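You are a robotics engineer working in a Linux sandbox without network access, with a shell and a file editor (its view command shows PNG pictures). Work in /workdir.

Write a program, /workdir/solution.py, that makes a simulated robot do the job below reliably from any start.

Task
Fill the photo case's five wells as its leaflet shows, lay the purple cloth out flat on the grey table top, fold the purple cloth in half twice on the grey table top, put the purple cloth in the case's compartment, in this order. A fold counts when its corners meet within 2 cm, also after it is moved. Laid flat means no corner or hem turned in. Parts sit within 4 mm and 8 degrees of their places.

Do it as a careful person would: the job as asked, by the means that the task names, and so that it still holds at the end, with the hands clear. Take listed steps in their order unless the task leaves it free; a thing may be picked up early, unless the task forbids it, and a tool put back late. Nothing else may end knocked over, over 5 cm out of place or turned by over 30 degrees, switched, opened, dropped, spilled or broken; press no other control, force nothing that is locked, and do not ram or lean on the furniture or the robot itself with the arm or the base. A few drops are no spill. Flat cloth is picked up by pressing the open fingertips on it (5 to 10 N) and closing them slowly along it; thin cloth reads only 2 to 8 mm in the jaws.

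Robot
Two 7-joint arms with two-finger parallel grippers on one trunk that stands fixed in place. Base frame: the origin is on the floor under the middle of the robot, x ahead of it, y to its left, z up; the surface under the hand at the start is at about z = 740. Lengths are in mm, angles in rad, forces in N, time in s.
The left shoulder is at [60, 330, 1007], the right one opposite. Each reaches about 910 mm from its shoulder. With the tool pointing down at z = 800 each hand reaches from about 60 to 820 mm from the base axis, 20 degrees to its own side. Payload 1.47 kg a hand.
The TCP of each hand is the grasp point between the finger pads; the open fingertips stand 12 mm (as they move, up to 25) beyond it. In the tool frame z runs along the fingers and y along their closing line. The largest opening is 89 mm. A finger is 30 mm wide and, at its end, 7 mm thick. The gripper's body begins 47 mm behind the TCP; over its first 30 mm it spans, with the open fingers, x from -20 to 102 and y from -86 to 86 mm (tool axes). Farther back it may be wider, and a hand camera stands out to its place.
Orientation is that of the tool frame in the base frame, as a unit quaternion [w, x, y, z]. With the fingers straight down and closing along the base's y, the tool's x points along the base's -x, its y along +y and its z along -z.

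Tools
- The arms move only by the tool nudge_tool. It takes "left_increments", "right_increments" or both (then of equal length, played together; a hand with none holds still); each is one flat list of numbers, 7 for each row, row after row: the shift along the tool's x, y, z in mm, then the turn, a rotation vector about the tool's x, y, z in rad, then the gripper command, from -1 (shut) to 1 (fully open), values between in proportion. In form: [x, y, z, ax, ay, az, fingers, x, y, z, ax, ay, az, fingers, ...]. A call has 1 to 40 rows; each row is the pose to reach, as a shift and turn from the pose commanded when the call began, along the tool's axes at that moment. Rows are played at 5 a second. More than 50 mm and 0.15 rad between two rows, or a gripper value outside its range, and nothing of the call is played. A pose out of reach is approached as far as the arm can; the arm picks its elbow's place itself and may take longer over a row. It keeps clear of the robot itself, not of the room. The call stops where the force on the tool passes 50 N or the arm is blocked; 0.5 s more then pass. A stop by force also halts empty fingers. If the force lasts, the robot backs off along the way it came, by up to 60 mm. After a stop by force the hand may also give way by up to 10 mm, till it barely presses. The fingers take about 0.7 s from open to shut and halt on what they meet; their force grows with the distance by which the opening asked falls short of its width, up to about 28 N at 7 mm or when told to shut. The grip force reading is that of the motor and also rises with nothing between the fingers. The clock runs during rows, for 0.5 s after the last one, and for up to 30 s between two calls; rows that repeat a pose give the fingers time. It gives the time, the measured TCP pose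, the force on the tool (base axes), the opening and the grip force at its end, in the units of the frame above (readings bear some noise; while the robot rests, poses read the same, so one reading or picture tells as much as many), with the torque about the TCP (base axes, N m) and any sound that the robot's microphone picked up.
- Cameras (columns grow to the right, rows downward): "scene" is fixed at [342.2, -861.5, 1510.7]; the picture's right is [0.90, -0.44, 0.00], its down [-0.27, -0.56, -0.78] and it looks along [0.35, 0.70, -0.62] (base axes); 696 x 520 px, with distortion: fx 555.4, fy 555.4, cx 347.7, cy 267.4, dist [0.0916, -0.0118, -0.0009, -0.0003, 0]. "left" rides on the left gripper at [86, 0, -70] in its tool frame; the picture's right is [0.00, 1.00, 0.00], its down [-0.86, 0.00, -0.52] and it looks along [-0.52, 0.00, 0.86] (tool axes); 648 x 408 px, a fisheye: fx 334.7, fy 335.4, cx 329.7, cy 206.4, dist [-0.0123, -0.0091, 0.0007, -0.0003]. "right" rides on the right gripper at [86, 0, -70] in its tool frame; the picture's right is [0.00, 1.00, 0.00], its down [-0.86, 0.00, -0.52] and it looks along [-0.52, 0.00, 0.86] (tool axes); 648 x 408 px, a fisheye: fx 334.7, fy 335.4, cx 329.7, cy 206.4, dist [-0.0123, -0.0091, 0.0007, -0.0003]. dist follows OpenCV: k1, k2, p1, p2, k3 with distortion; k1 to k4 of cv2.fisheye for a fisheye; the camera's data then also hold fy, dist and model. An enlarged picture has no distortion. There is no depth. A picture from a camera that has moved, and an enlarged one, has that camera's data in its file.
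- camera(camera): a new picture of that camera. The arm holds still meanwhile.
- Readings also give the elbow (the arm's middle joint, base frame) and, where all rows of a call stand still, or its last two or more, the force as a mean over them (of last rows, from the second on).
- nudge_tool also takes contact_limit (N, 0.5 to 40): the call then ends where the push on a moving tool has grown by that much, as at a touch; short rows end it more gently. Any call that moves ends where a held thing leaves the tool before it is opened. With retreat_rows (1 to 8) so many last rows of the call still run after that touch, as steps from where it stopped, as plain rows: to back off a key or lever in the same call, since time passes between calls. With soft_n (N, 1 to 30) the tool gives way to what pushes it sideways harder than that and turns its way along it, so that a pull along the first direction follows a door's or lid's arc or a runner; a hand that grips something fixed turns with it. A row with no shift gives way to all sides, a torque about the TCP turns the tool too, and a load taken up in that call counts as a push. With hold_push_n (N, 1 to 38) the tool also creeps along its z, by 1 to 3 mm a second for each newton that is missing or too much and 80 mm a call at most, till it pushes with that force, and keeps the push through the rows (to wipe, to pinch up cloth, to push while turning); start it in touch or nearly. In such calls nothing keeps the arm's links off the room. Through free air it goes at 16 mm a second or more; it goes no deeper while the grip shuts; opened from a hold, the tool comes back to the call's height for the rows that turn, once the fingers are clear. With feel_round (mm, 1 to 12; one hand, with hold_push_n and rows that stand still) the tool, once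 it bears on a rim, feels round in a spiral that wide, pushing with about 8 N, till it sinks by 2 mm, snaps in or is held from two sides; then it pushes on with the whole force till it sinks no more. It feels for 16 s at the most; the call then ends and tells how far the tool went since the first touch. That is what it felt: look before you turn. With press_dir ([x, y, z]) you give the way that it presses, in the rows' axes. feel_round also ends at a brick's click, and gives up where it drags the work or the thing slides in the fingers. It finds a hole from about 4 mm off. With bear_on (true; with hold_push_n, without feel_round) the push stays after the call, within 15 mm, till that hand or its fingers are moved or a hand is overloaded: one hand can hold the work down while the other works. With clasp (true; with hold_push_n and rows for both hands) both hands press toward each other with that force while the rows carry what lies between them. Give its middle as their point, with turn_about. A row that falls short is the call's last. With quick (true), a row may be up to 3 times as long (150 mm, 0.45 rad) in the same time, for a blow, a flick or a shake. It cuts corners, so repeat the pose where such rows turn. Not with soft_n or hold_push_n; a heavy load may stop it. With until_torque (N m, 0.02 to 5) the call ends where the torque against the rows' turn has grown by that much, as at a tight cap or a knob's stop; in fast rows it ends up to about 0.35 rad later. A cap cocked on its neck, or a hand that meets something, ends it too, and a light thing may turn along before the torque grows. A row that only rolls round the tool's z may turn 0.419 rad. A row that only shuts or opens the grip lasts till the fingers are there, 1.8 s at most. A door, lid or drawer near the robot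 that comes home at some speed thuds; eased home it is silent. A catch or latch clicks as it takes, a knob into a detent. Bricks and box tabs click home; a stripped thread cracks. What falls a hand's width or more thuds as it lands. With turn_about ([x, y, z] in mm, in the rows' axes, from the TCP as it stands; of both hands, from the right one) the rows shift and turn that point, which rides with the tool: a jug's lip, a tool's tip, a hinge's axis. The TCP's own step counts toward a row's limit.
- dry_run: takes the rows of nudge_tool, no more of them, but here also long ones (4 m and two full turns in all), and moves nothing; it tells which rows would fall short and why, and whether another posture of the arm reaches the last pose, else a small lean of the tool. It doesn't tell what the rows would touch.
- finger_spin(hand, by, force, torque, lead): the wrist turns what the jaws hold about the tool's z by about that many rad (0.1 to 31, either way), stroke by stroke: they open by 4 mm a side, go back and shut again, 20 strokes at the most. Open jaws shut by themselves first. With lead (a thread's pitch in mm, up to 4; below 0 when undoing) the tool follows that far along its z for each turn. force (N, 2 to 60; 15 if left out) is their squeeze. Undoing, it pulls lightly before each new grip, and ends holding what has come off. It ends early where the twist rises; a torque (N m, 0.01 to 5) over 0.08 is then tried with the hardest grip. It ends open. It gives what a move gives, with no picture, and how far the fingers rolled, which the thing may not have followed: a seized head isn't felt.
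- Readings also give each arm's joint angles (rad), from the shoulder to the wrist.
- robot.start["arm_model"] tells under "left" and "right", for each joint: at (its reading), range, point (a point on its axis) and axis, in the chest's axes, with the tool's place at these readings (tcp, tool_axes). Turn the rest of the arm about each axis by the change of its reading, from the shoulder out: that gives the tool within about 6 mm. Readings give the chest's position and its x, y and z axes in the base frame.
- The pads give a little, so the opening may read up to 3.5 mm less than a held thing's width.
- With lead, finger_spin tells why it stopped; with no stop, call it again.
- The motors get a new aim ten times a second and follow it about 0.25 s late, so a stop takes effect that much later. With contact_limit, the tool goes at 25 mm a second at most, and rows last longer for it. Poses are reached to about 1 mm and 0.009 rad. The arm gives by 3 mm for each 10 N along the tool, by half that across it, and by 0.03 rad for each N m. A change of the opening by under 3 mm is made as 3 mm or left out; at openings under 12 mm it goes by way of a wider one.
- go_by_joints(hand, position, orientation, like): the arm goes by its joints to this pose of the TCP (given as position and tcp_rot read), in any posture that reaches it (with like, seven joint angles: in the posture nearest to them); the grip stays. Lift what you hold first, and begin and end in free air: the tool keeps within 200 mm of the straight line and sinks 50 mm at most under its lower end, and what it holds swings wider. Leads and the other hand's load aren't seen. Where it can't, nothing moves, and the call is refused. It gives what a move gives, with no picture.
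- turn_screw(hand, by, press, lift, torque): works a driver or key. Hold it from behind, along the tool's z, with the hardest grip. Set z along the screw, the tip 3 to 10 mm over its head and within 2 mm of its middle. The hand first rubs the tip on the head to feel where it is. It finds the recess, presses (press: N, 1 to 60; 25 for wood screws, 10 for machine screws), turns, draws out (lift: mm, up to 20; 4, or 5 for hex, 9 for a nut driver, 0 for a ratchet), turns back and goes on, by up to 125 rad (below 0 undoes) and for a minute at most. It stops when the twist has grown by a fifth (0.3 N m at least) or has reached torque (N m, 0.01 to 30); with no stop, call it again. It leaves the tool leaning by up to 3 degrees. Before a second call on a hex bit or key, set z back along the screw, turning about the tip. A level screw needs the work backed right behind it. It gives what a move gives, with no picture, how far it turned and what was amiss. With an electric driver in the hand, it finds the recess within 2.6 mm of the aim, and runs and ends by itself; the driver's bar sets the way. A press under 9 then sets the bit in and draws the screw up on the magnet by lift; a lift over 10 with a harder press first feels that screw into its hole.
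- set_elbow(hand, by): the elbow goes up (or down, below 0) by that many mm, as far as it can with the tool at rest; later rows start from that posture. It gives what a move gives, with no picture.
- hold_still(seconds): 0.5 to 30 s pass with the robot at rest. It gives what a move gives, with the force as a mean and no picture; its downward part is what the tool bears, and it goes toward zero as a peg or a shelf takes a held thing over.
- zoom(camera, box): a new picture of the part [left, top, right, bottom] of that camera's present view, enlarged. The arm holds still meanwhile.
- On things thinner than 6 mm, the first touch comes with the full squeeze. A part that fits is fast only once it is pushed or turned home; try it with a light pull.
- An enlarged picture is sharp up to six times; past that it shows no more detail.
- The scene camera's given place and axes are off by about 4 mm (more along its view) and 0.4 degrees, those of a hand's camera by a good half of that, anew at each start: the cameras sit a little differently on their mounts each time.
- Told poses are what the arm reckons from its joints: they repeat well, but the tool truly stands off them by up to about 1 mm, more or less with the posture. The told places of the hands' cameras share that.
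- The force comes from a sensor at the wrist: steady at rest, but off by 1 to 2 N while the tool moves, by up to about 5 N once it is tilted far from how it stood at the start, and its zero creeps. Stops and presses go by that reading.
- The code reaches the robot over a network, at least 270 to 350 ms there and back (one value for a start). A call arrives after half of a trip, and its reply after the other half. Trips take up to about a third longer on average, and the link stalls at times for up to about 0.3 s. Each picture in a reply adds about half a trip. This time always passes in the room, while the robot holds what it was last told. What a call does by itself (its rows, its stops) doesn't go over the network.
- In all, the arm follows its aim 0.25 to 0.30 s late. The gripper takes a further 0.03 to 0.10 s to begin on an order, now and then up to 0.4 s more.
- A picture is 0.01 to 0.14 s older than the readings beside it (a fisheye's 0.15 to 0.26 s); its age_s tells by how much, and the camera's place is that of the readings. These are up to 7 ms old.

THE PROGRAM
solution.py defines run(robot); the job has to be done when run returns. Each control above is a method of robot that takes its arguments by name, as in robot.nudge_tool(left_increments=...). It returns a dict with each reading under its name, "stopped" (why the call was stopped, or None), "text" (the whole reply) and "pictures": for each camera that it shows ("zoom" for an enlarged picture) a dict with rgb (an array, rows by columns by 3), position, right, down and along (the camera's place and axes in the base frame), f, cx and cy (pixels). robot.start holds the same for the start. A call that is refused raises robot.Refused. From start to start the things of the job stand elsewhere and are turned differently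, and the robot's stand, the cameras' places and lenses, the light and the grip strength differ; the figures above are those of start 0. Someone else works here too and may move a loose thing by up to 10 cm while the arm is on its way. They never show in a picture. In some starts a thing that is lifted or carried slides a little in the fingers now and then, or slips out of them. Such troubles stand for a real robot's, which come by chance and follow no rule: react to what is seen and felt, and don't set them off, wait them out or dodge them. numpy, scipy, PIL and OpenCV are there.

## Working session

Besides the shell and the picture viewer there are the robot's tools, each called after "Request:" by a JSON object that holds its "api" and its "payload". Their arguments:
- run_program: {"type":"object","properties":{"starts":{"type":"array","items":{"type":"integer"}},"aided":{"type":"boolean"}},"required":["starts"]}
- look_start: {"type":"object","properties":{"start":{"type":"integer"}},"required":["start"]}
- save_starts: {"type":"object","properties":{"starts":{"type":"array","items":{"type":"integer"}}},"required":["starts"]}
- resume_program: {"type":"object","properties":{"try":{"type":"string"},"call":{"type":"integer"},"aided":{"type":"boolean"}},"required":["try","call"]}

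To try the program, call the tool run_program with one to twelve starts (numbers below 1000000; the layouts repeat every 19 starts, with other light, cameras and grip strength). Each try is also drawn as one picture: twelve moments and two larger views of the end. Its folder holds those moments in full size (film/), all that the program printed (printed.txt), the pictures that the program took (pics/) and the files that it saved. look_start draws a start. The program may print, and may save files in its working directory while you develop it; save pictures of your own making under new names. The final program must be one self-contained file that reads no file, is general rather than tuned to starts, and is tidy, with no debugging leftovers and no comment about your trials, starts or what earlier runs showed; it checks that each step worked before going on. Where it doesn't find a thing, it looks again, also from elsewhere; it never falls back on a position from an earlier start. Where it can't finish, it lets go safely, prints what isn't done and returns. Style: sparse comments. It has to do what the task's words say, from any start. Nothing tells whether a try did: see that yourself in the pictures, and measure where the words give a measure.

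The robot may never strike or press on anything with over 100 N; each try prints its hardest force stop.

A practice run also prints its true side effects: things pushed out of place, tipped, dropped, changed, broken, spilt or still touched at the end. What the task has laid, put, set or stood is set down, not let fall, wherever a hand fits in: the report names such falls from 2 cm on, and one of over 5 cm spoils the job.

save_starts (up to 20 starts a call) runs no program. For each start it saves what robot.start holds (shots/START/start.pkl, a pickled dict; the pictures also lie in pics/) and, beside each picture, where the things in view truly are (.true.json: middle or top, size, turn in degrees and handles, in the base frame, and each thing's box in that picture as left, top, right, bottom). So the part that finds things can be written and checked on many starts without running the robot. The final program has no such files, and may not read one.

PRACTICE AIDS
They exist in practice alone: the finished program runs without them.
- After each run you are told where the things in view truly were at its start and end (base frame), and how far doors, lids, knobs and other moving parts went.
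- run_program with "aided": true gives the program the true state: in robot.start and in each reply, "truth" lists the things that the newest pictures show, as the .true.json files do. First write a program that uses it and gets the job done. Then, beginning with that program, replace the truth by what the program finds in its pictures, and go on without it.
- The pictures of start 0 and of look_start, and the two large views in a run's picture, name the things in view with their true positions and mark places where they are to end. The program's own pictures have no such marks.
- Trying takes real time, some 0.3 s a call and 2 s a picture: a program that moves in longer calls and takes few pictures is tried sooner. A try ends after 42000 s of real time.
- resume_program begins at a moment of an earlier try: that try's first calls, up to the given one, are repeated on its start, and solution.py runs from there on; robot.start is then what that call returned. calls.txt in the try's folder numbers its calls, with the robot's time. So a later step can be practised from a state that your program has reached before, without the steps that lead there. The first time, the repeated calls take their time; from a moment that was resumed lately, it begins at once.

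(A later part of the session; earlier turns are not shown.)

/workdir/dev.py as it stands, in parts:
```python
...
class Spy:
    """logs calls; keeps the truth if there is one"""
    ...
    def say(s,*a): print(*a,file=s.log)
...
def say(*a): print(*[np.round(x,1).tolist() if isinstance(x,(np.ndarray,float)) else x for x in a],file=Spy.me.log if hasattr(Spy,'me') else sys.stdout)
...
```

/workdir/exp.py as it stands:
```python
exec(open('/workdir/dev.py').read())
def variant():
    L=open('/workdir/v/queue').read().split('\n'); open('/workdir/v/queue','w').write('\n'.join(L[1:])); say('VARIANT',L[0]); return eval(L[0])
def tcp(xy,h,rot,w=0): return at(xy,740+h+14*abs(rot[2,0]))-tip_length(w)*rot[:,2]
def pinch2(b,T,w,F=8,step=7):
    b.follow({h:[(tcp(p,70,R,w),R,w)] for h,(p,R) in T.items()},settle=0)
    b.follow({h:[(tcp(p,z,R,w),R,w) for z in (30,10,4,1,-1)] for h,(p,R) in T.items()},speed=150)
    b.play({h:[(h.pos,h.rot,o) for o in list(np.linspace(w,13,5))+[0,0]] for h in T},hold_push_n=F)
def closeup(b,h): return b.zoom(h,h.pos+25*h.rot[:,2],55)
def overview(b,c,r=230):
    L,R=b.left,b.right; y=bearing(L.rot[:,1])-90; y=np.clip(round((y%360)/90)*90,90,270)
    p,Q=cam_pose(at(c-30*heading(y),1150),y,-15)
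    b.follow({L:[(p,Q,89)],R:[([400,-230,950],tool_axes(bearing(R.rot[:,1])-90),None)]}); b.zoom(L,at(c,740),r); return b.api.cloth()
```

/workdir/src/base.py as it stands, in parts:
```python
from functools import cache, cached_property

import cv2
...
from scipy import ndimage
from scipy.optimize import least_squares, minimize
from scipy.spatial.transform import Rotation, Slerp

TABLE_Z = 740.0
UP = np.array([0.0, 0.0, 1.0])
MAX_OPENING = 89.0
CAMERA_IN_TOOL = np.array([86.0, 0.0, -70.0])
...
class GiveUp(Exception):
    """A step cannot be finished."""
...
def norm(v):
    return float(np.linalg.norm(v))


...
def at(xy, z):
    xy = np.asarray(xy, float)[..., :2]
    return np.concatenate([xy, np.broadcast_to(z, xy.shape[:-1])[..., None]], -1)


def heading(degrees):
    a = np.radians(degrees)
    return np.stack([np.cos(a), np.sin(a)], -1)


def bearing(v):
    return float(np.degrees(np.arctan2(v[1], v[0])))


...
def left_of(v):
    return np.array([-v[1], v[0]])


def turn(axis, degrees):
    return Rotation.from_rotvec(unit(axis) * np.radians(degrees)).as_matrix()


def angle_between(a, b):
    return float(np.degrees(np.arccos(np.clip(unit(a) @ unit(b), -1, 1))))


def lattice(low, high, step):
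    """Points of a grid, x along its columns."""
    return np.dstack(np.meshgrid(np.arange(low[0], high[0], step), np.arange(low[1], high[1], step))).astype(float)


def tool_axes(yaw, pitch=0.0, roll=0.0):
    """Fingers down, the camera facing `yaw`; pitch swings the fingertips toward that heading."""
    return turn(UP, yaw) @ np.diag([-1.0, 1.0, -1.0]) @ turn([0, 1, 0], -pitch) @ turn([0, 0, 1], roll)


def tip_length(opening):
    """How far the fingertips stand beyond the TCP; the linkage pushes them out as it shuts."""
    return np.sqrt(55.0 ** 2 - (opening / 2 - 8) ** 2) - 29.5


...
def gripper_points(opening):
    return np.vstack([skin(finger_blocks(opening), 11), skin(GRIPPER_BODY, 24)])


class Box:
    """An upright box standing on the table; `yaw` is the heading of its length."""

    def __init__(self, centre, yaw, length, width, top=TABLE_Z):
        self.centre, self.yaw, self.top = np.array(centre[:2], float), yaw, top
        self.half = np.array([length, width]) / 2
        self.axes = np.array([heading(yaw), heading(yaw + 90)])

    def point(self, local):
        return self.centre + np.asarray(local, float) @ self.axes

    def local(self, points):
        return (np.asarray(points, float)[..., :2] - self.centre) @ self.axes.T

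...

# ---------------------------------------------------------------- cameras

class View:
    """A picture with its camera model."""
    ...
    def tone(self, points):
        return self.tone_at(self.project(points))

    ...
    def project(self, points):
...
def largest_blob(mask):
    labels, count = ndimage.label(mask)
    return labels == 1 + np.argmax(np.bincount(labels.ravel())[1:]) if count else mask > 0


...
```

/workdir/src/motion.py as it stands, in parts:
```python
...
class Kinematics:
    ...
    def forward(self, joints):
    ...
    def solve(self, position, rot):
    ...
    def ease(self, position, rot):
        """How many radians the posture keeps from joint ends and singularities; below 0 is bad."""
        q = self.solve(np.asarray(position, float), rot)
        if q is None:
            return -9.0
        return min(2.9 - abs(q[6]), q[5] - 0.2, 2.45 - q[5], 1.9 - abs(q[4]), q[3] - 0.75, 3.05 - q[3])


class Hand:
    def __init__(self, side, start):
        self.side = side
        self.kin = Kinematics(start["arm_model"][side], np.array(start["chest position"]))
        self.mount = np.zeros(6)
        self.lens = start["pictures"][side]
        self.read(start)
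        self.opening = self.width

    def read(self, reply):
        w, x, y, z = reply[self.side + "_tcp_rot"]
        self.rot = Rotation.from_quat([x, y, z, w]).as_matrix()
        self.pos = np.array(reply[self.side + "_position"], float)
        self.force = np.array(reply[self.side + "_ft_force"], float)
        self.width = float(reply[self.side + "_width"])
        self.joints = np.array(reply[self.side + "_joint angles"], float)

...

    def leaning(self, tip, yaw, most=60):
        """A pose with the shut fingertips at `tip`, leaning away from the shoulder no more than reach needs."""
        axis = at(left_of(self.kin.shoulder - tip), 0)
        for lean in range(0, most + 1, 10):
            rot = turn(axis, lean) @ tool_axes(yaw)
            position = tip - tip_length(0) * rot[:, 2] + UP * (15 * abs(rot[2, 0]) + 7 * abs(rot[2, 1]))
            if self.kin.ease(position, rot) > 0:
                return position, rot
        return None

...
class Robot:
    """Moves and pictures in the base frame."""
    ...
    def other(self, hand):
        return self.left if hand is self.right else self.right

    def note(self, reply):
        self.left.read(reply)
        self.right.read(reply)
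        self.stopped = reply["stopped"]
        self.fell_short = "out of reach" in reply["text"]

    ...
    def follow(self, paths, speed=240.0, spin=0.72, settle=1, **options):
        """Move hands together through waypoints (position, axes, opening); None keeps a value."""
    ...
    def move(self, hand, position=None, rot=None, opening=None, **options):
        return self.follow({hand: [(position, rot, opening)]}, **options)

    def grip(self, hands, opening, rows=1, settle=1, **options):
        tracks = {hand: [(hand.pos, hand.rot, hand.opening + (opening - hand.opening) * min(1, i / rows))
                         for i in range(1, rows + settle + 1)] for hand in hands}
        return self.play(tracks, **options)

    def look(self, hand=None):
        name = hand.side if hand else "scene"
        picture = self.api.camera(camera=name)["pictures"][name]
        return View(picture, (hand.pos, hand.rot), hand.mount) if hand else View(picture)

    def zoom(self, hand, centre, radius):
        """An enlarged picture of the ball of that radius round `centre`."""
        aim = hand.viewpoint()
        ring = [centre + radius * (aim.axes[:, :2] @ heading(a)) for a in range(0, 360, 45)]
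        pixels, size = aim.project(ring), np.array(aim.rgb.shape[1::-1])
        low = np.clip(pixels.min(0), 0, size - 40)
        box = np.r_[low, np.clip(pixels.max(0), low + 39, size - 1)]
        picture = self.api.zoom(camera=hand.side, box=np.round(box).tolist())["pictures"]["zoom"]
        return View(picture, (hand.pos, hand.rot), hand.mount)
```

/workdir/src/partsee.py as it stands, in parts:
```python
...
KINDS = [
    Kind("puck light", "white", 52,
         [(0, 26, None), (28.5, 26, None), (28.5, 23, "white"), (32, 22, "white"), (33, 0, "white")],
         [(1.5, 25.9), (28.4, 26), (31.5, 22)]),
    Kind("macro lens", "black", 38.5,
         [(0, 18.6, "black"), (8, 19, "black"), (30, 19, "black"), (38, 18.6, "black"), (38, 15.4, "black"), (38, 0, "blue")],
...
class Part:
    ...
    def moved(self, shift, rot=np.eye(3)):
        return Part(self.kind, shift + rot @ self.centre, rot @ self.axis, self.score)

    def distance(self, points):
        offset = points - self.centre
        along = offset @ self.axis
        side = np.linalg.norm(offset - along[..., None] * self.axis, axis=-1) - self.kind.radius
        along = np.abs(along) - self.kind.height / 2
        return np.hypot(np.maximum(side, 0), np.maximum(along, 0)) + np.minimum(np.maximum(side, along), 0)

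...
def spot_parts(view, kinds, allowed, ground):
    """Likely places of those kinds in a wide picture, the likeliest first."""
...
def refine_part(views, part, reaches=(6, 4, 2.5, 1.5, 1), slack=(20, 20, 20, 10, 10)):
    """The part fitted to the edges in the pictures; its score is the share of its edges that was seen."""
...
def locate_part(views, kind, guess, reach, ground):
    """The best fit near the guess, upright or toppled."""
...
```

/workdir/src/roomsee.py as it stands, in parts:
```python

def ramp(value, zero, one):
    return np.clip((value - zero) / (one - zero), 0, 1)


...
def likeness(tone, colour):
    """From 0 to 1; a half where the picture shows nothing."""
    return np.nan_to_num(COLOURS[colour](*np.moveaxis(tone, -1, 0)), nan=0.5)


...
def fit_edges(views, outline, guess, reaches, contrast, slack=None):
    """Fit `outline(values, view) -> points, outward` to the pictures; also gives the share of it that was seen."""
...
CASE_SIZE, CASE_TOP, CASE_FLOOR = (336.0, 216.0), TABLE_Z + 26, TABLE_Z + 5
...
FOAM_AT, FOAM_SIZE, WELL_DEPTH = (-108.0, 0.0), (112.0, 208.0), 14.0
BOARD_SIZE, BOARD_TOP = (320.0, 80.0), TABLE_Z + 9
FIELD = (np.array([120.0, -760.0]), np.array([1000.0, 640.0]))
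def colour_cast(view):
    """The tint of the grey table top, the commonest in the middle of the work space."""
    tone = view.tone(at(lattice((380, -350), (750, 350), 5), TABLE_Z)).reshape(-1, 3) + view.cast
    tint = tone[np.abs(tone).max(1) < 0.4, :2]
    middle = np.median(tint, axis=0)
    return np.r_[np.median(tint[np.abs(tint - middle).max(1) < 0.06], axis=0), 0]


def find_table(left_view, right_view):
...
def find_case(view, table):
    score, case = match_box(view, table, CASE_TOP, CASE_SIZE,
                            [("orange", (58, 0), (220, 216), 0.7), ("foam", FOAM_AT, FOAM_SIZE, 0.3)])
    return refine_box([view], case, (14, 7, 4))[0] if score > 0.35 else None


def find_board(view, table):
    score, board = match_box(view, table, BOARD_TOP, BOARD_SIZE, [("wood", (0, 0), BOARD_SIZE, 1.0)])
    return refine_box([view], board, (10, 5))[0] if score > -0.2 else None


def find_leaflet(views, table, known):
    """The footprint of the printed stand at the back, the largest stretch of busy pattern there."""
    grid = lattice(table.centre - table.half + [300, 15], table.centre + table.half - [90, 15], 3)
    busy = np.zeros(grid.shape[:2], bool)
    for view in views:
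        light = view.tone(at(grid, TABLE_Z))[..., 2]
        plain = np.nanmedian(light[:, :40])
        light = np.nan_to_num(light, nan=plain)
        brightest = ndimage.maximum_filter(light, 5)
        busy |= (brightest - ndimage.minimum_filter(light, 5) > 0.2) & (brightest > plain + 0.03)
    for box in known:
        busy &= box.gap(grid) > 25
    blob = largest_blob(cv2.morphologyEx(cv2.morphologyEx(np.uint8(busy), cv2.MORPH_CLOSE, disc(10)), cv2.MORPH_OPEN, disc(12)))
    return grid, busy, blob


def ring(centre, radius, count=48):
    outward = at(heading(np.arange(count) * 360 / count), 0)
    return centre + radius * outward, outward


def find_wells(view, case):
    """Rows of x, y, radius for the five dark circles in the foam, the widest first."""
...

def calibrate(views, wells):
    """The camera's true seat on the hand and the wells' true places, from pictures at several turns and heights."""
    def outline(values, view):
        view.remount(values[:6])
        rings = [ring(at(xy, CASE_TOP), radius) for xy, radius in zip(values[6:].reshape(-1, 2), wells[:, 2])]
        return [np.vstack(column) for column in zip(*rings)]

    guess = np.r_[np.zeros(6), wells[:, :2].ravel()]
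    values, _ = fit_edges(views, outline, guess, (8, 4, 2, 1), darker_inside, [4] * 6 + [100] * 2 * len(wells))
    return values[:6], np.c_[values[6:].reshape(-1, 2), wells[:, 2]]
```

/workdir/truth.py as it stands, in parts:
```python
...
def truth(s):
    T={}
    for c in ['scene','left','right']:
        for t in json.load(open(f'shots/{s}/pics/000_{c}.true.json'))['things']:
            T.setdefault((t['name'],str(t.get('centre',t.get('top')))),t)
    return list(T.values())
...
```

View /workdir/v/a.png

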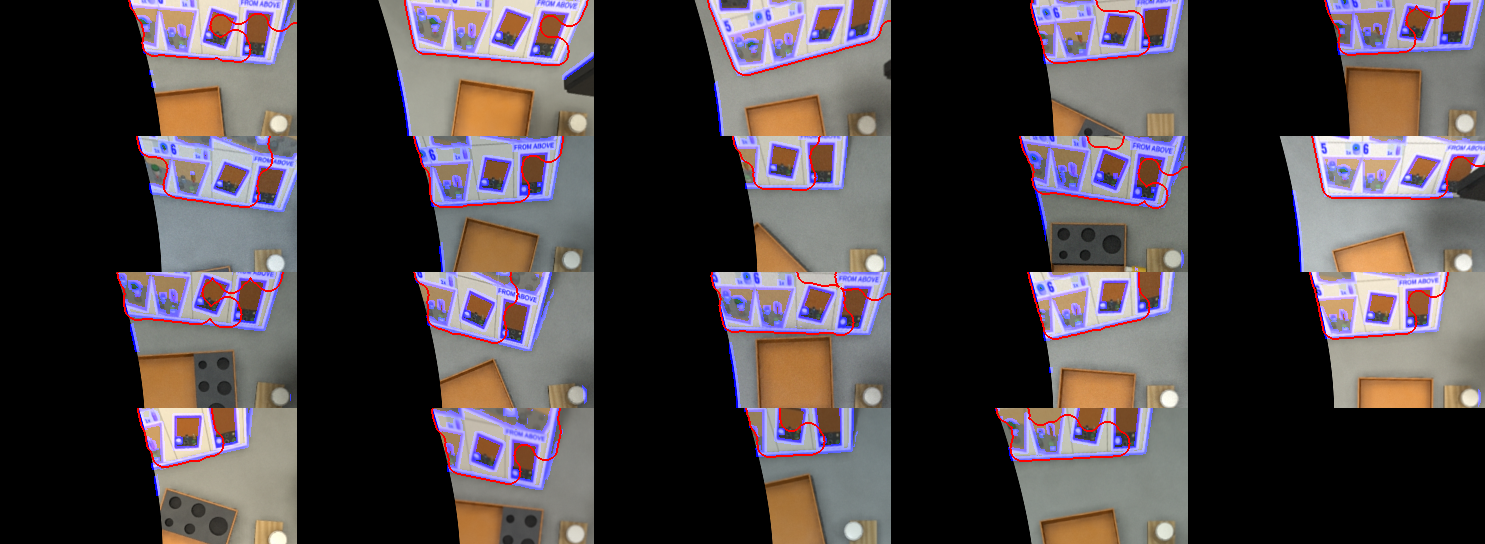

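```bash
cd /workdir && python3 - <<'E'
s=open('src/base.py').read()
a=s.index("    def distance(self, points):\n        side, above"); b=s.index("# ---------------------------------------------------------------- cameras")
s=s[:a].rstrip()+"\n\n\n"+s[b:]
s=s.replace('''class Box:
''','''class Prism:
    """The convex hull of some points on the table, up to a height."""

    def __init__(self, points, top):
        self.sides, self.top = ConvexHull(points).equations, top

    def gap(self, points):
        return (np.asarray(points, float)[..., :2] @ self.sides[:, :2].T + self.sides[:, 2]).max(-1)

    def distance(self, points):
        side, above = self.gap(points), points[..., 2] - self.top
        return np.hypot(np.maximum(side, 0), np.maximum(above, 0)) + np.minimum(np.maximum(side, above), 0)


class Box(Prism):
''').replace("from scipy.optimize import least_squares, minimize\n","from scipy.spatial import ConvexHull\n")
open('src/base.py','w').write(s)

s=open('src/roomsee.py').read()
a=s.index("def find_leaflet"); b=s.index("def ring(")
s=s[:a]+'''def find_leaflet(view, table, known):
    """The printed stand at the back: the largest stretch of busy pattern there."""
    grid = lattice(table.centre - table.half + [350, 15], table.centre + table.half - [90, 15], 3)
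    light = view.tone(at(grid, TABLE_Z))[..., 2]
    busy = ndimage.maximum_filter(np.nan_to_num(light, nan=-9), 5) - ndimage.minimum_filter(np.nan_to_num(light, nan=9), 5) > 0.22
    for thing in known:
        busy &= thing.gap(grid) > 25
    blob = largest_blob(busy)
    return Prism(grid[blob], TABLE_Z + 270) if blob.sum() > 600 else None


def find_heap(views, table):
    grid = lattice(*FIELD, 3)
    purple = np.any([likeness(view.tone(at(grid, TABLE_Z + 15)), "purple") > 0.6 for view in views], axis=0)
    blob = largest_blob(purple & (table.gap(grid) < 30))
    return grid[blob] if blob.sum() > 200 else None


'''+s[b:]
s=s.replace('''def calibrate(views, wells):''','''def refine_well(view, xy, radius):
    """Where the well is in this picture, or None if it is not near `xy`."""
    xy, seen = fit_edges([view], lambda values, _: ring(at(values, CASE_TOP), radius), xy, (6, 3, 1.5, 1), darker_inside)
    return xy if seen > 0.6 else None


def calibrate(views, wells):''')
s=s.replace("    values, _ = fit_edges(views, outline, guess, (8, 4, 2, 1)","    values, seen = fit_edges(views, outline, guess, (10, 5, 2, 1)")
s=s.replace("np.c_[values[6:].reshape(-1, 2), wells[:, 2]]","values[6:].reshape(-1, 2), seen")
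s=s.replace("\n\ndef ramp(","\n\n# ---------------------------------------------------------------- colours and edges\n\ndef ramp(",1)
open('src/roomsee.py','w').write(s)

s=open('src/motion.py').read()
s=s.replace("        self.mount = np.zeros(6)\n","        self.mount, self.cast = np.zeros(6), np.zeros(3)\n")
s=s.replace('''    def leaning(self,''','''    def view(self, picture):
        return View(picture, (self.pos, self.rot, self.width), self.mount, self.cast)

    def yaw(self):
        return bearing(self.rot[:, 1]) - 90

    def vantage(self, target, distance, yaw, pitch=0, off=22):
        """A pose near that yaw in which the camera sees the target, `off` degrees from the fingers' line."""
        axis = at(left_of(self.kin.shoulder - target), 0)
        for lean, swerve in sorted(product((0, 15, 30, 45), range(-180, 180, 20)), key=lambda way: 3 * way[0] + abs(way[1])):
            rot = turn(axis, lean) @ tool_axes(yaw + swerve, pitch)
            position = target - rot @ (CAMERA_IN_TOOL + distance * turn([0, 1, 0], -off)[:, 2])
            if self.kin.ease(position, rot) > 0:
                return position, rot
        raise GiveUp(f"the {self.side} hand cannot get a view of {np.round(target)}")

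    def leaning(self,''')
s=s.replace('''    def grip(self,''','''    def travel(self, hand, position, rot, opening=None, floor=TABLE_Z + 130):
        """Go there by way of a height at which the hand clears what is on the table."""
        path = [(at(hand.pos, floor), None, None)] if hand.pos[2] < floor - 1 else []
        if position[2] < floor:
            path.append((at(position, floor), rot, opening))
        return self.follow({hand: path + [(position, rot, opening)]})

    def untangle(self, hand):
        """In free air, bring an elbow that has drifted round back to the top."""
        upright = hand.kin.solve(hand.pos, hand.rot)
        if upright is not None and max(abs(hand.joints[0]), abs(hand.joints[2])) > 1.7:
            x, y, z, w = Rotation.from_matrix(hand.rot).as_quat()
            with suppress(self.api.Refused):
                self.note(self.api.go_by_joints(hand=hand.side, position=hand.pos.tolist(),
                                                orientation=[w, x, y, z], like=upright.tolist()))

    def grip(self,''')
s=s.replace("View(picture, (hand.pos, hand.rot), hand.mount)","hand.view(picture)")
s=s.replace('''        ring = [centre + radius * (aim.axes[:, :2] @ heading(a)) for a in range(0, 360, 45)]
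        pixels, size = aim.project(ring), np.array(aim.rgb.shape[1::-1])''','''        pixels, size = aim.project(centre + radius * heading(np.arange(0, 360, 45)) @ aim.axes[:, :2].T), aim.size''')
open('src/motion.py','w').write(s)
s=open('src/base.py').read()
s=s.replace("from functools import cache, cached_property\n","from contextlib import suppress\nfrom functools import cache, cached_property\nfrom itertools import product\n")
open('src/base.py','w').write(s)
E
cat > src/room.py <<'E'


# ---------------------------------------------------------------- what stands where

WELL_PLAY = 1.0


class Room:
    def __init__(self, robot):
        self.robot = robot
        self.table = self.case = self.board = self.leaflet = self.heap = None
        self.cloth = None
        self.wells, self.parts = {}, {}

    def survey(self):
        robot, left, right = self.robot, self.robot.left, self.robot.right
        for x, y in ((480, -230), (420, -160), (550, -300)):
            robot.follow({left: [(*left.vantage(at([x, y + 490], TABLE_Z), 590, 90, -18), MAX_OPENING)],
                          right: [(*right.vantage(at([x, y], TABLE_Z), 590, 270, -26, 26), MAX_OPENING)]})
            views = [robot.look(left), robot.look(right)]
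            for hand, view in zip((left, right), views):
                hand.cast = view.cast = colour_cast(view)
            self.table = find_table(*views)
            if self.take_in(views):
                return
        raise GiveUp("the case was not found")

    def take_in(self, views):
        case, heap = find_case(views[-1], self.table), find_heap(views, self.table)
        if heap is not None:
            self.cloth, self.heap = heap.mean(0), Prism(heap, TABLE_Z + 55)
        if case is not None:
            self.case, self.board = case, find_board(views[-1], self.table)
            known = [thing for thing in (self.case, self.board, self.heap) if thing]
            self.leaflet = find_leaflet(views[-1], self.table, known) or self.leaflet
            say("  room", self.table.centre, case.centre, case.yaw, self.cloth)
        return case is not None

    def look_for_case(self):
        robot, hand = self.robot, self.robot.right
        for yaw in (270, 180, 90):
            target = at(np.minimum(self.case.centre, [550, -180]), TABLE_Z)
            robot.travel(hand, *hand.vantage(target, 560, yaw, -24, 24))
            if self.take_in([robot.look(hand)]):
                return
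        raise GiveUp("the case was not found")

    def well_view(self, yaw, distance=290, along=0):
        hand, target = self.robot.right, at(self.case.point(np.add(FOAM_AT, [0, along])), CASE_TOP)
        yaw += bearing(target - hand.kin.shoulder)
        self.robot.travel(hand, *hand.vantage(target, distance, yaw, -12 if distance > 250 else 0, 20))
        return self.robot.zoom(hand, target, 0.42 * distance)

    def measure_wells(self):
        """Find the wells, give each its part by width, and learn how the right camera sits."""
        kinds = sorted(KINDS, key=lambda kind: -kind.radius)
        views = [self.well_view(-70)]
        wells = find_wells(views[0], self.case)
        if wells is None or np.abs(wells[:, 2] - [kind.radius + WELL_PLAY for kind in kinds]).max() > 2:
            return False
        wells[:, 2] = [kind.radius + WELL_PLAY for kind in kinds]
        views += [self.well_view(*pose) for pose in ((-70, 180, -50), (-160,), (-250,), (-250, 180, 50))]
        mount, places, seen = calibrate(views, wells)
        say("  calibrated", mount, seen * 100)
        if seen > 0.8:
            self.robot.right.mount = mount
            self.wells = dict(zip(kinds, self.case.local(places)))
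        return seen > 0.8

    def well(self, kind):
        return self.case.point(self.wells[kind])

    def ground(self, xy):
        if self.case.gap(xy) < 0:
            return CASE_TOP if self.case.local(xy)[0] < FOAM_AT[0] + FOAM_SIZE[0] / 2 else CASE_FLOOR
        return BOARD_TOP if self.board and self.board.gap(xy) < 0 else TABLE_Z

    def look_for_parts(self, kinds, attempt):
        """Note roughly where those parts are; each attempt looks from another place."""
        robot, hand = self.robot, self.robot.right
        corner = self.table.centre - self.table.half
        shift, yaw = (((240, 220), 270), ((240, 260), 180), ((200, 180), 90), ((300, 420), 270))[attempt % 4]
        robot.travel(hand, *hand.vantage(at(corner + shift, TABLE_Z), 480, yaw, -15, 20), MAX_OPENING)
        robot.untangle(hand)
        view = robot.look(hand)
        self.parts = {kind: part for kind, part in self.parts.items() if kind not in kinds}

        def allowed(grid):
            free = self.table.gap(grid) < (15 if attempt < 2 else 90)
            if self.leaflet:
                free &= self.leaflet.gap(grid) > 20
            return free & (self.case.gap(grid) > 0) if attempt == 0 else free

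        for part in spot_parts(view, kinds, allowed, self.ground):
            apart = all(norm((part.centre - other.centre)[:2]) > 24 for other in self.parts.values())
            if apart and part.kind not in self.parts and part.score > 0.15:
                self.parts[part.kind] = part
                say("  spotted", part.kind.name, part.centre, part.tilt, part.score * 100)

    def clearance(self, hand, position, rot, opening, skip=None):
        """How far the gripper and the wrist stay from the table and from what stands on it."""
        things = [self.case, self.board, self.leaflet] + [part for kind, part in self.parts.items() if kind is not skip]
        points = position + gripper_points(round(opening)) @ rot.T
        margins = np.zeros(len(points))
        if rot[2, 2] > -0.85:
            joints = hand.kin.solve(position, rot)
            if joints is None:
                return -99.0
            points, margins = np.vstack([points, hand.kin.forward(joints)[2][5]]), np.r_[margins, 70]
        return float((np.min([points[:, 2] - TABLE_Z] + [thing.distance(points) for thing in things if thing], axis=0) - margins).min())
E
cat > src/parts.py <<'E'


# ---------------------------------------------------------------- filling the wells

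CARRY_Z = TABLE_Z + 86
SURE = 0.5


class Packer:
    def __init__(self, robot, room):
        self.robot, self.room, self.hand = robot, room, robot.right

    # ---- looking

    def inspect(self, kind, guess, ground, reach=30):
        """Fit the part in two close pictures from different sides."""
        robot, hand, views = self.robot, self.hand, []
        away = bearing(guess - hand.kin.shoulder)
        first = np.clip((hand.yaw() - away) % 360, 60, 300)
        for yaw in (first, first + (70 if first < 180 else -70)):
            robot.travel(hand, *hand.vantage(guess, 200, away + yaw), MAX_OPENING)
            views.append(robot.zoom(hand, guess, reach + 40))
        part = locate_part(views, kind, guess, reach, ground)
        say("  inspect", kind.name, part.centre, part.tilt, part.score * 100, Spy.me.truth.get(kind.name, {}).get("centre"))
        return part if part.score > SURE else None

    def find(self, kind, waiting, first_look):
        room = self.room
        for attempt in range(first_look, first_look + 6):
            if kind not in room.parts:
                room.look_for_parts(waiting, attempt)
            if kind in room.parts:
                guess = room.parts.pop(kind).centre
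                part = self.inspect(kind, guess, room.ground(guess))
                if part:
                    room.parts[kind] = part
                    return part
        raise GiveUp(f"the {kind.name} was not found")

    def in_hand(self, expected):
        """The held part in the tool's axes as the camera sees it, or None if it is gone."""
        hand, kind = self.hand, expected.kind
        if hand.width < 2 * kind.radius - 9:
            return None
        view = self.robot.zoom(hand, hand.pos + hand.rot @ expected.centre, 48)
        best = None
        for drop, swing in sorted(product((0, 7, 14), (0, -12, 12, -25, 25)), key=lambda slide: slide[0] + abs(slide[1])):
            guess = expected.moved(0, turn([0, 1, 0], swing)).moved(hand.pos - drop * UP, hand.rot)
            part = refine_part([view], guess, (4, 2.5, 1.5, 1), (4, 4, 4, 5, 5))
            best = part if best is None or part.score > best.score else best
            if best.score > 0.6:
                break
        held = best.moved(-hand.rot.T @ hand.pos, hand.rot.T)
        say("  held", held.centre - expected.centre, angle_between(held.axis, expected.axis), held.score * 100)
        return held if held.score > 0.35 else expected

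    def is_seated(self, part):
        offset = part.foot - at(self.room.well(part.kind), CASE_TOP - WELL_DEPTH)
        return norm(offset[:2]) < 5 and offset[2] < 3 and part.tilt < 5

    # ---- planning

    def pose_for(self, held, foot, yaw):
        """The tool's pose that holds the part upright on that foot."""
        rot = tool_axes(yaw)
        rot = turn(np.cross(rot @ held.axis, UP), angle_between(rot @ held.axis, UP)) @ rot
        return foot - rot @ held.foot, rot

    def best_pose(self, poses, opening, skip):
        """Of (cost, position, axes), the reachable one with the best mix of cost, clearance and short turn."""
        hand, ranked = self.hand, []
        for cost, position, rot in poses:
            if hand.kin.ease(position, rot) > 0 and hand.kin.ease(position + 85 * UP, rot) > 0:
                room = min(self.room.clearance(hand, position + rise * UP, rot, opening, skip) for rise in (0, 25))
                cost += abs(hand.kin.solve(position, rot)[6] - hand.joints[6]) - 2 * min(room, 12) - 10 * min(room, 1.5)
                ranked.append((cost, position, rot, room))
        return min(ranked, key=lambda pose: pose[0], default=None)

    def plan_grasp(self, part):
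        kind, reach = part.kind, tip_length(2 * part.kind.radius)
        seat = at(self.room.well(kind), CASE_TOP - WELL_DEPTH)
        plans = []
        for margin in (18, 9):
            poses = []
            if part.tilt < 12:
                for pitch in (0, -15, -30):
                    rots = [tool_axes(yaw, pitch) for yaw in range(0, 360, 15)]
                    tips = part.foot + part.axis * (WELL_DEPTH + 3 - pitch / 4)
                    if any(self.hand.kin.ease(tips - part.foot + seat - reach * rot[:, 2], rot) > 0.05 for rot in rots):
                        poses += [(-pitch / 2, tips - reach * rot[:, 2], rot) for rot in rots]
            else:
                for pitch, height, depth in product((22, 11, 0, -11), (21, 26, 31), (3, 6, 9)):
                    rot = tool_axes(bearing(-part.axis), pitch)
                    cost = max(part.tilt - pitch - 45, 0) / 3 + abs(height - kind.height / 2) / 3 - 2.2 * depth
                    poses.append((cost, part.foot + height * part.axis + (depth - reach) * rot[:, 2], rot))
            best = self.best_pose(poses, 2 * kind.radius + margin, kind)
            if best:
                plans.append((*best, 2 * kind.radius + margin))
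                if best[3] > 2.5:
                    break
        return min(plans, key=lambda plan: plan[0])[1:] if plans else None

    def free_spots(self):
        room, shoulder = self.room, self.hand.kin.shoulder[:2]
        spots = lattice(*FIELD, 25).reshape(-1, 2)
        gaps = [-room.table.gap(spots) - 15] + [thing.gap(spots) for thing in (room.case, room.board, room.heap) if thing]
        gaps += [np.linalg.norm(spots - part.centre[:2], axis=1) - 40 for part in room.parts.values()]
        gaps = np.min(gaps + ([room.leaflet.gap(spots) - 40] if room.leaflet else []), axis=0)
        reach = np.linalg.norm(spots - shoulder, axis=1)
        good = (gaps > 32) & (reach > 250) & (reach < 670)
        return spots[good][np.argsort(np.abs(reach - 500)[good] / 8 - np.minimum(gaps[good], 70))]

    # ---- moving

    def pick(self, part):
        """Grip the part and lift it; gives it in the tool's axes, or None."""
        robot, hand, kind = self.robot, self.hand, part.kind
        plan = self.plan_grasp(part)
        if plan is None:
            raise GiveUp(f"the {kind.name} cannot be gripped where it is")
        position, rot, _, opening = plan
        say("  grasp", position, bearing(rot[:, 1]) - 90, angle_between(rot[:, 2], -UP), plan[2], opening)
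        del self.room.parts[kind]
        robot.travel(hand, position + UP * (kind.height - 5), rot, opening)
        if robot.move(hand, position, speed=25, contact_limit=5):
            seen = refine_part([robot.zoom(hand, part.centre, 48)], part, (3, 1.5, 1), (3, 3, 3, 3, 3))
            say("  at grip", seen.centre - part.centre, seen.score * 100)
            if seen.score > 0.3:
                robot.grip([hand], 2 * kind.radius - 10, rows=3, settle=2)
                if abs(hand.width - 2 * kind.radius) < 5:
                    held = part.moved(-hand.rot.T @ hand.pos, hand.rot.T)
                    robot.move(hand, at(hand.pos, hand.pos[2] + CARRY_Z - part.foot[2] + kind.radius * norm(part.axis[:2])), speed=150)
                    return Part(kind, held.centre * [1, 0, 1], held.axis * [1, 0, 1])
                robot.grip([hand], opening)
        robot.move(hand, hand.pos + 70 * UP, speed=150)
        return None

    def let_go(self, kind, back):
        self.robot.grip([self.hand], 2 * kind.radius + 10, rows=3, settle=2)
        self.robot.move(self.hand, self.hand.pos + back, speed=120, settle=0)

    def stand_up(self, held):
        """Set a toppled part on its foot on a free spot of the table."""
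        robot, hand, kind = self.robot, self.hand, held.kind
        best = None
        for spot in self.free_spots()[:40]:
            foot = at(spot, TABLE_Z)
            pose = self.best_pose([(0, *self.pose_for(held, foot + 6 * UP, yaw)) for yaw in range(0, 360, 20)], 2 * kind.radius + 10, kind)
            if pose and (best is None or pose[3] > best[1][3]):
                best = (foot, pose)
                if pose[3] > 7:
                    break
        if best is None:
            raise GiveUp(f"there is no room to stand the {kind.name} up")
        foot, (_, position, rot, _) = best
        say("  stand at", foot, bearing(rot[:, 1]) - 90, angle_between(rot[:, 2], -UP), best[1][3])
        robot.travel(hand, position + 40 * UP, rot, floor=TABLE_Z + 170)
        held = self.in_hand(held)
        if held:
            position, rot = self.pose_for(held, foot, hand.yaw())
            robot.move(hand, position + 20 * UP, rot)
            robot.move(hand, position - 6 * UP, speed=15, contact_limit=2.5)
            self.let_go(kind, 25 * UP - 60 * hand.rot[:, 2])
            robot.move(hand, hand.pos + 120 * UP, settle=0)
            self.room.parts[kind] = Part(kind, foot + UP * kind.height / 2, UP)

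    def insert(self, held):
        """Put the held part in its well; False if it was lost on the way."""
        robot, hand, room, kind = self.robot, self.hand, self.room, held.kind
        for _ in range(5):
            seat = at(room.well(kind), CASE_TOP - WELL_DEPTH)
            pose = self.best_pose([(0, *self.pose_for(held, seat + 10 * UP, yaw)) for yaw in range(0, 360, 15)], 2 * kind.radius + 10, kind)
            if pose is None:
                break
            yaw = bearing(pose[2][:, 1]) - 90
            position, rot = self.pose_for(held, at(seat[:2] + (kind.radius - 4) * heading(yaw), CARRY_Z), yaw)
            robot.travel(hand, position, rot, floor=position[2])
            held = self.in_hand(held)
            if held is None:
                return False
            xy = refine_well(robot.zoom(hand, at(seat, CASE_TOP), kind.radius + 18), seat[:2], kind.radius + WELL_PLAY)
            if xy is None:
                room.look_for_case()
                continue
            say("  well", xy - seat[:2])
            room.wells[kind] = room.case.local(xy)
            position, rot = self.pose_for(held, at(xy, seat[2]), yaw)
            robot.move(hand, position + (WELL_DEPTH + 12) * UP, rot, speed=120)
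            robot.move(hand, position - 4 * UP, rot, speed=15, contact_limit=3)
            say("  depth", hand.pos[2] - position[2])
            if hand.width > kind.radius and WELL_DEPTH - 4 < hand.pos[2] - position[2] < WELL_DEPTH + 3:
                robot.grip([hand], hand.opening, settle=3, hold_push_n=6, feel_round=3)
            if hand.width < kind.radius or hand.pos[2] - position[2] < 6:
                self.let_go(kind, 60 * UP)
                return True
            robot.move(hand, hand.pos + 40 * UP, speed=100)
        self.stand_up(held)
        return False

    def pack(self, kind, waiting):
        room = self.room
        for attempt in range(7):
            part = self.find(kind, waiting, min(attempt, 1))
            if self.is_seated(part):
                return
            held = self.pick(part)
            if held and angle_between(held.axis, -UP) > 35:
                self.stand_up(held)
            elif held and self.insert(held):
                floor = CASE_TOP - WELL_DEPTH
                part = self.inspect(kind, at(room.well(kind), floor + kind.height / 2), floor, 8)
                if part:
                    room.parts[kind] = part
                    if self.is_seated(part):
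                        return
        raise GiveUp(f"the {kind.name} could not be seated")

    def fill(self):
        for index, kind in enumerate(KINDS):
            self.pack(kind, KINDS[index:])
E
echo base motion roomsee partsee room parts clothsee cloth > src/ORDER
cat > solution.py <<'E'
exec(open('/workdir/exp.py').read())
def run(api):
    x=Spy(api); b=Robot(x); room=Room(b)
    room.survey(); b.move(b.left,np.array([380.,400,1100]),tool_axes(120),settle=0)
    assert room.measure_wells()
    Packer(b,room).fill()
E
python3 -c "exec(open('solution.py').read())"
```

```text
(no output)
```

Request:
{"api": "run_program", "payload": {"starts": [38,41,46,47], "aided": true}}

```text
start 38: the program ran to its end; ended at 229 s after 140 calls; force stops 0; side effects: none; picture: runs/017_start38/film.png
truly, at the start (base frame, mm): orange photo case middle [561.0, -133.0, 753.0], turned -84.0 degrees; puck light middle [625.0, -392.0, 765.0], turned -102.0 degrees; macro lens middle [380.0, -341.0, 768.0], turned -102.0 degrees; ball head middle [435.0, -373.0, 777.0], turned 132.0 degrees; putty pot middle [562.0, -387.0, 767.0], turned -48.0 degrees; lens spray middle [497.0, -365.0, 780.0], turned -102.0 degrees; purple cloth middle [423.0, 136.0, 759.0], its own corners [[456.0, 253.0, 741.0], [487.0, 131.0, 741.0], [344.0, 104.0, 741.0], [334.0, 107.0, 741.0]], 25% lying open; grey table top top [699.0, -10.0, 740.0], turned 90.0 degrees; case's compartment top [617.0, -127.0, 745.0], turned -84.0 degrees; narrow plywood board middle [510.0, -368.0, 744.0], turned -102.0 degrees
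truly, at the end (base frame, mm): orange photo case middle [561.0, -132.0, 753.0], turned -84.0 degrees; puck light middle [447.0, -74.0, 768.0], turned -42.0 degrees; macro lens middle [428.0, -146.0, 771.0], turned -87.0 degrees; ball head middle [487.0, -148.0, 780.0], turned 146.0 degrees; putty pot middle [434.0, -215.0, 770.0], turned -18.0 degrees; lens spray middle [493.0, -209.0, 783.0], turned -72.0 degrees; purple cloth middle [423.0, 136.0, 759.0], its own corners [[456.0, 253.0, 741.0], [487.0, 131.0, 741.0], [344.0, 104.0, 741.0], [334.0, 107.0, 741.0]], 25% lying open; grey table top top [699.0, -10.0, 740.0], turned 90.0 degrees; case's compartment top [617.0, -126.0, 745.0], turned -84.0 degrees; narrow plywood board middle [510.0, -368.0, 744.0], turned -102.0 degrees; cross coupler middle [645.0, -535.0, 753.0], turned -45.0 degrees; nylon spacer middle [740.0, -530.0, 758.0], turned -90.0 degrees; photo kit leaflet middle [933.0, -182.0, 873.0], turned -95.0 degrees

start 41: the program ran to its end; ended at 335 s after 198 calls; force stops 0; side effects: none; picture: runs/017_start41/film.png
truly, at the start (base frame, mm): orange photo case middle [478.0, -64.0, 753.0], turned -26.0 degrees; puck light middle [455.0, -406.0, 765.0], turned -51.0 degrees; macro lens middle [288.0, -347.0, 768.0], turned 82.0 degrees; ball head middle [282.0, -410.0, 777.0], turned 7.0 degrees; putty pot middle [458.0, -302.0, 756.0], turned 6.0 degrees; lens spray middle [357.0, -366.0, 780.0], turned -177.0 degrees; purple cloth middle [359.0, 141.0, 759.0], its own corners [[376.0, 259.0, 741.0], [438.0, 158.0, 741.0], [296.0, 77.0, 762.0], [389.0, 100.0, 791.0]], 22% lying open; grey table top top [599.0, -10.0, 740.0], turned 90.0 degrees; case's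 compartment top [503.0, -13.0, 745.0], turned -26.0 degrees; narrow plywood board middle [405.0, -375.0, 744.0], turned -90.0 degrees
truly, at the end (base frame, mm): orange photo case middle [478.0, -64.0, 753.0], turned -26.0 degrees; puck light middle [370.0, -131.0, 768.0], turned -22.0 degrees; macro lens middle [419.0, -186.0, 771.0], turned -174.0 degrees; ball head middle [452.0, -135.0, 780.0], turned 37.0 degrees; putty pot middle [482.0, -216.0, 770.0], turned 75.0 degrees; lens spray middle [508.0, -162.0, 783.0], turned 168.0 degrees; purple cloth middle [359.0, 141.0, 759.0], its own corners [[376.0, 259.0, 741.0], [438.0, 158.0, 741.0], [296.0, 77.0, 762.0], [389.0, 100.0, 791.0]], 22% lying open; grey table top top [599.0, -10.0, 740.0], turned 90.0 degrees; case's compartment top [503.0, -13.0, 745.0], turned -26.0 degrees; narrow plywood board middle [405.0, -375.0, 744.0], turned -90.0 degrees; photo kit leaflet middle [831.0, -189.0, 873.0], turned -84.0 degrees; cross coupler middle [546.0, -535.0, 753.0], turned -47.0 degrees; nylon spacer middle [640.0, -530.0, 758.0], turned -90.0 degrees; roller post middle [715.0, -508.0, 760.0], turned -90.0 degrees; nylon spacer middle [640.0, -560.0, 758.0], turned -90.0 degrees

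start 46: the program ran to its end; ended at 484 s after 274 calls; force stops 0; side effects: none; picture: runs/017_start46/film.png
truly, at the start (base frame, mm): orange photo case middle [563.0, -163.0, 753.0], turned 89.0 degrees; puck light middle [625.0, -403.0, 765.0], turned -148.0 degrees; macro lens middle [373.0, -375.0, 768.0], turned -90.0 degrees; ball head middle [455.0, -292.0, 766.0], turned -69.0 degrees; putty pot middle [549.0, -375.0, 767.0], turned -90.0 degrees; lens spray middle [597.0, -299.0, 762.0], turned -177.0 degrees; purple cloth middle [420.0, 127.0, 758.0], its own corners [[447.0, 248.0, 741.0], [481.0, 125.0, 741.0], [297.0, 87.0, 760.0], [389.0, 33.0, 790.0]], 24% lying open; grey table top top [699.0, -10.0, 740.0], turned 90.0 degrees; case's compartment top [507.0, -162.0, 745.0], turned 89.0 degrees; narrow plywood board middle [505.0, -375.0, 744.0], turned -90.0 degrees; photo kit leaflet middle [916.0, -189.0, 873.0], turned -99.0 degrees; cross coupler middle [645.0, -535.0, 753.0], turned -45.0 degrees; nylon spacer middle [740.0, -530.0, 758.0], turned -90.0 degrees; roller post middle [815.0, -508.0, 760.0], turned -90.0 degrees; nylon spacer middle [740.0, -560.0, 758.0], turned -90.0 degrees; pin rack middle [740.0, -575.0, 747.0], turned -90.0 degrees
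truly, at the end (base frame, mm): orange photo case middle [563.0, -163.0, 753.0], turned 89.0 degrees; puck light middle [670.0, -233.0, 768.0], turned -148.0 degrees; macro lens middle [697.0, -164.0, 771.0], turned -30.0 degrees; ball head middle [640.0, -156.0, 780.0], turned -100.0 degrees; putty pot middle [699.0, -95.0, 770.0], turned -145.0 degrees; lens spray middle [640.0, -94.0, 783.0], turned -65.0 degrees; purple cloth middle [420.0, 127.0, 758.0], its own corners [[447.0, 248.0, 741.0], [481.0, 125.0, 741.0], [297.0, 87.0, 760.0], [389.0, 33.0, 790.0]], 24% lying open; grey table top top [699.0, -10.0, 740.0], turned 90.0 degrees; case's compartment top [507.0, -162.0, 745.0], turned 89.0 degrees; photo kit leaflet middle [916.0, -189.0, 873.0], turned -99.0 degrees; narrow plywood board middle [505.0, -375.0, 744.0], turned -90.0 degrees
truly, parts that move: brown pizza box lid flap turns from 90 (shut) to 0 (open) degrees: 0 at the start, 0 to 0 on the way, 0 at the end

start 47: the program ran to its end; ended at 284 s after 153 calls; force stops 0; side effects: none; picture: runs/017_start47/film.png
truly, at the start (base frame, mm): orange photo case middle [425.0, -301.0, 753.0], turned -75.0 degrees; puck light middle [523.0, -525.0, 765.0], turned -90.0 degrees; macro lens middle [279.0, -502.0, 768.0], turned -112.0 degrees; ball head middle [337.0, -525.0, 777.0], turned -90.0 degrees; putty pot middle [449.0, -525.0, 767.0], turned -90.0 degrees; lens spray middle [352.0, -456.0, 751.0], turned 137.0 degrees; purple cloth middle [388.0, 1.0, 760.0], its own corners [[395.0, 116.0, 741.0], [452.0, -10.0, 741.0], [312.0, -42.0, 741.0], [317.0, -38.0, 741.0]], 23% lying open; grey table top top [599.0, -160.0, 740.0], turned 90.0 degrees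; case's compartment top [479.0, -286.0, 745.0], turned -75.0 degrees; narrow plywood board middle [405.0, -525.0, 744.0], turned -90.0 degrees; cross coupler middle [545.0, -685.0, 753.0], turned -45.0 degrees; teal gear motor middle [545.0, -786.0, 758.0], turned -90.0 degrees
truly, at the end (base frame, mm): orange photo case middle [425.0, -299.0, 753.0], turned -75.0 degrees; puck light middle [303.0, -262.0, 768.0], turned 0.0 degrees; macro lens middle [295.0, -334.0, 771.0], turned -37.0 degrees; ball head middle [354.0, -327.0, 780.0], turned -60.0 degrees; putty pot middle [313.0, -401.0, 770.0], turned -75.0 degrees; lens spray middle [370.0, -387.0, 783.0], turned -82.0 degrees; purple cloth middle [388.0, 1.0, 759.0], its own corners [[395.0, 116.0, 741.0], [453.0, -10.0, 741.0], [312.0, -42.0, 741.0], [317.0, -38.0, 741.0]], 23% lying open; grey table top top [599.0, -160.0, 740.0], turned 90.0 degrees; case's compartment top [479.0, -285.0, 745.0], turned -75.0 degrees; narrow plywood board middle [405.0, -525.0, 744.0], turned -90.0 degrees; cross coupler middle [545.0, -685.0, 753.0], turned -45.0 degrees; nylon spacer middle [640.0, -680.0, 758.0], turned -90.0 degrees; nylon spacer middle [640.0, -710.0, 758.0], turned -90.0 degrees
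```

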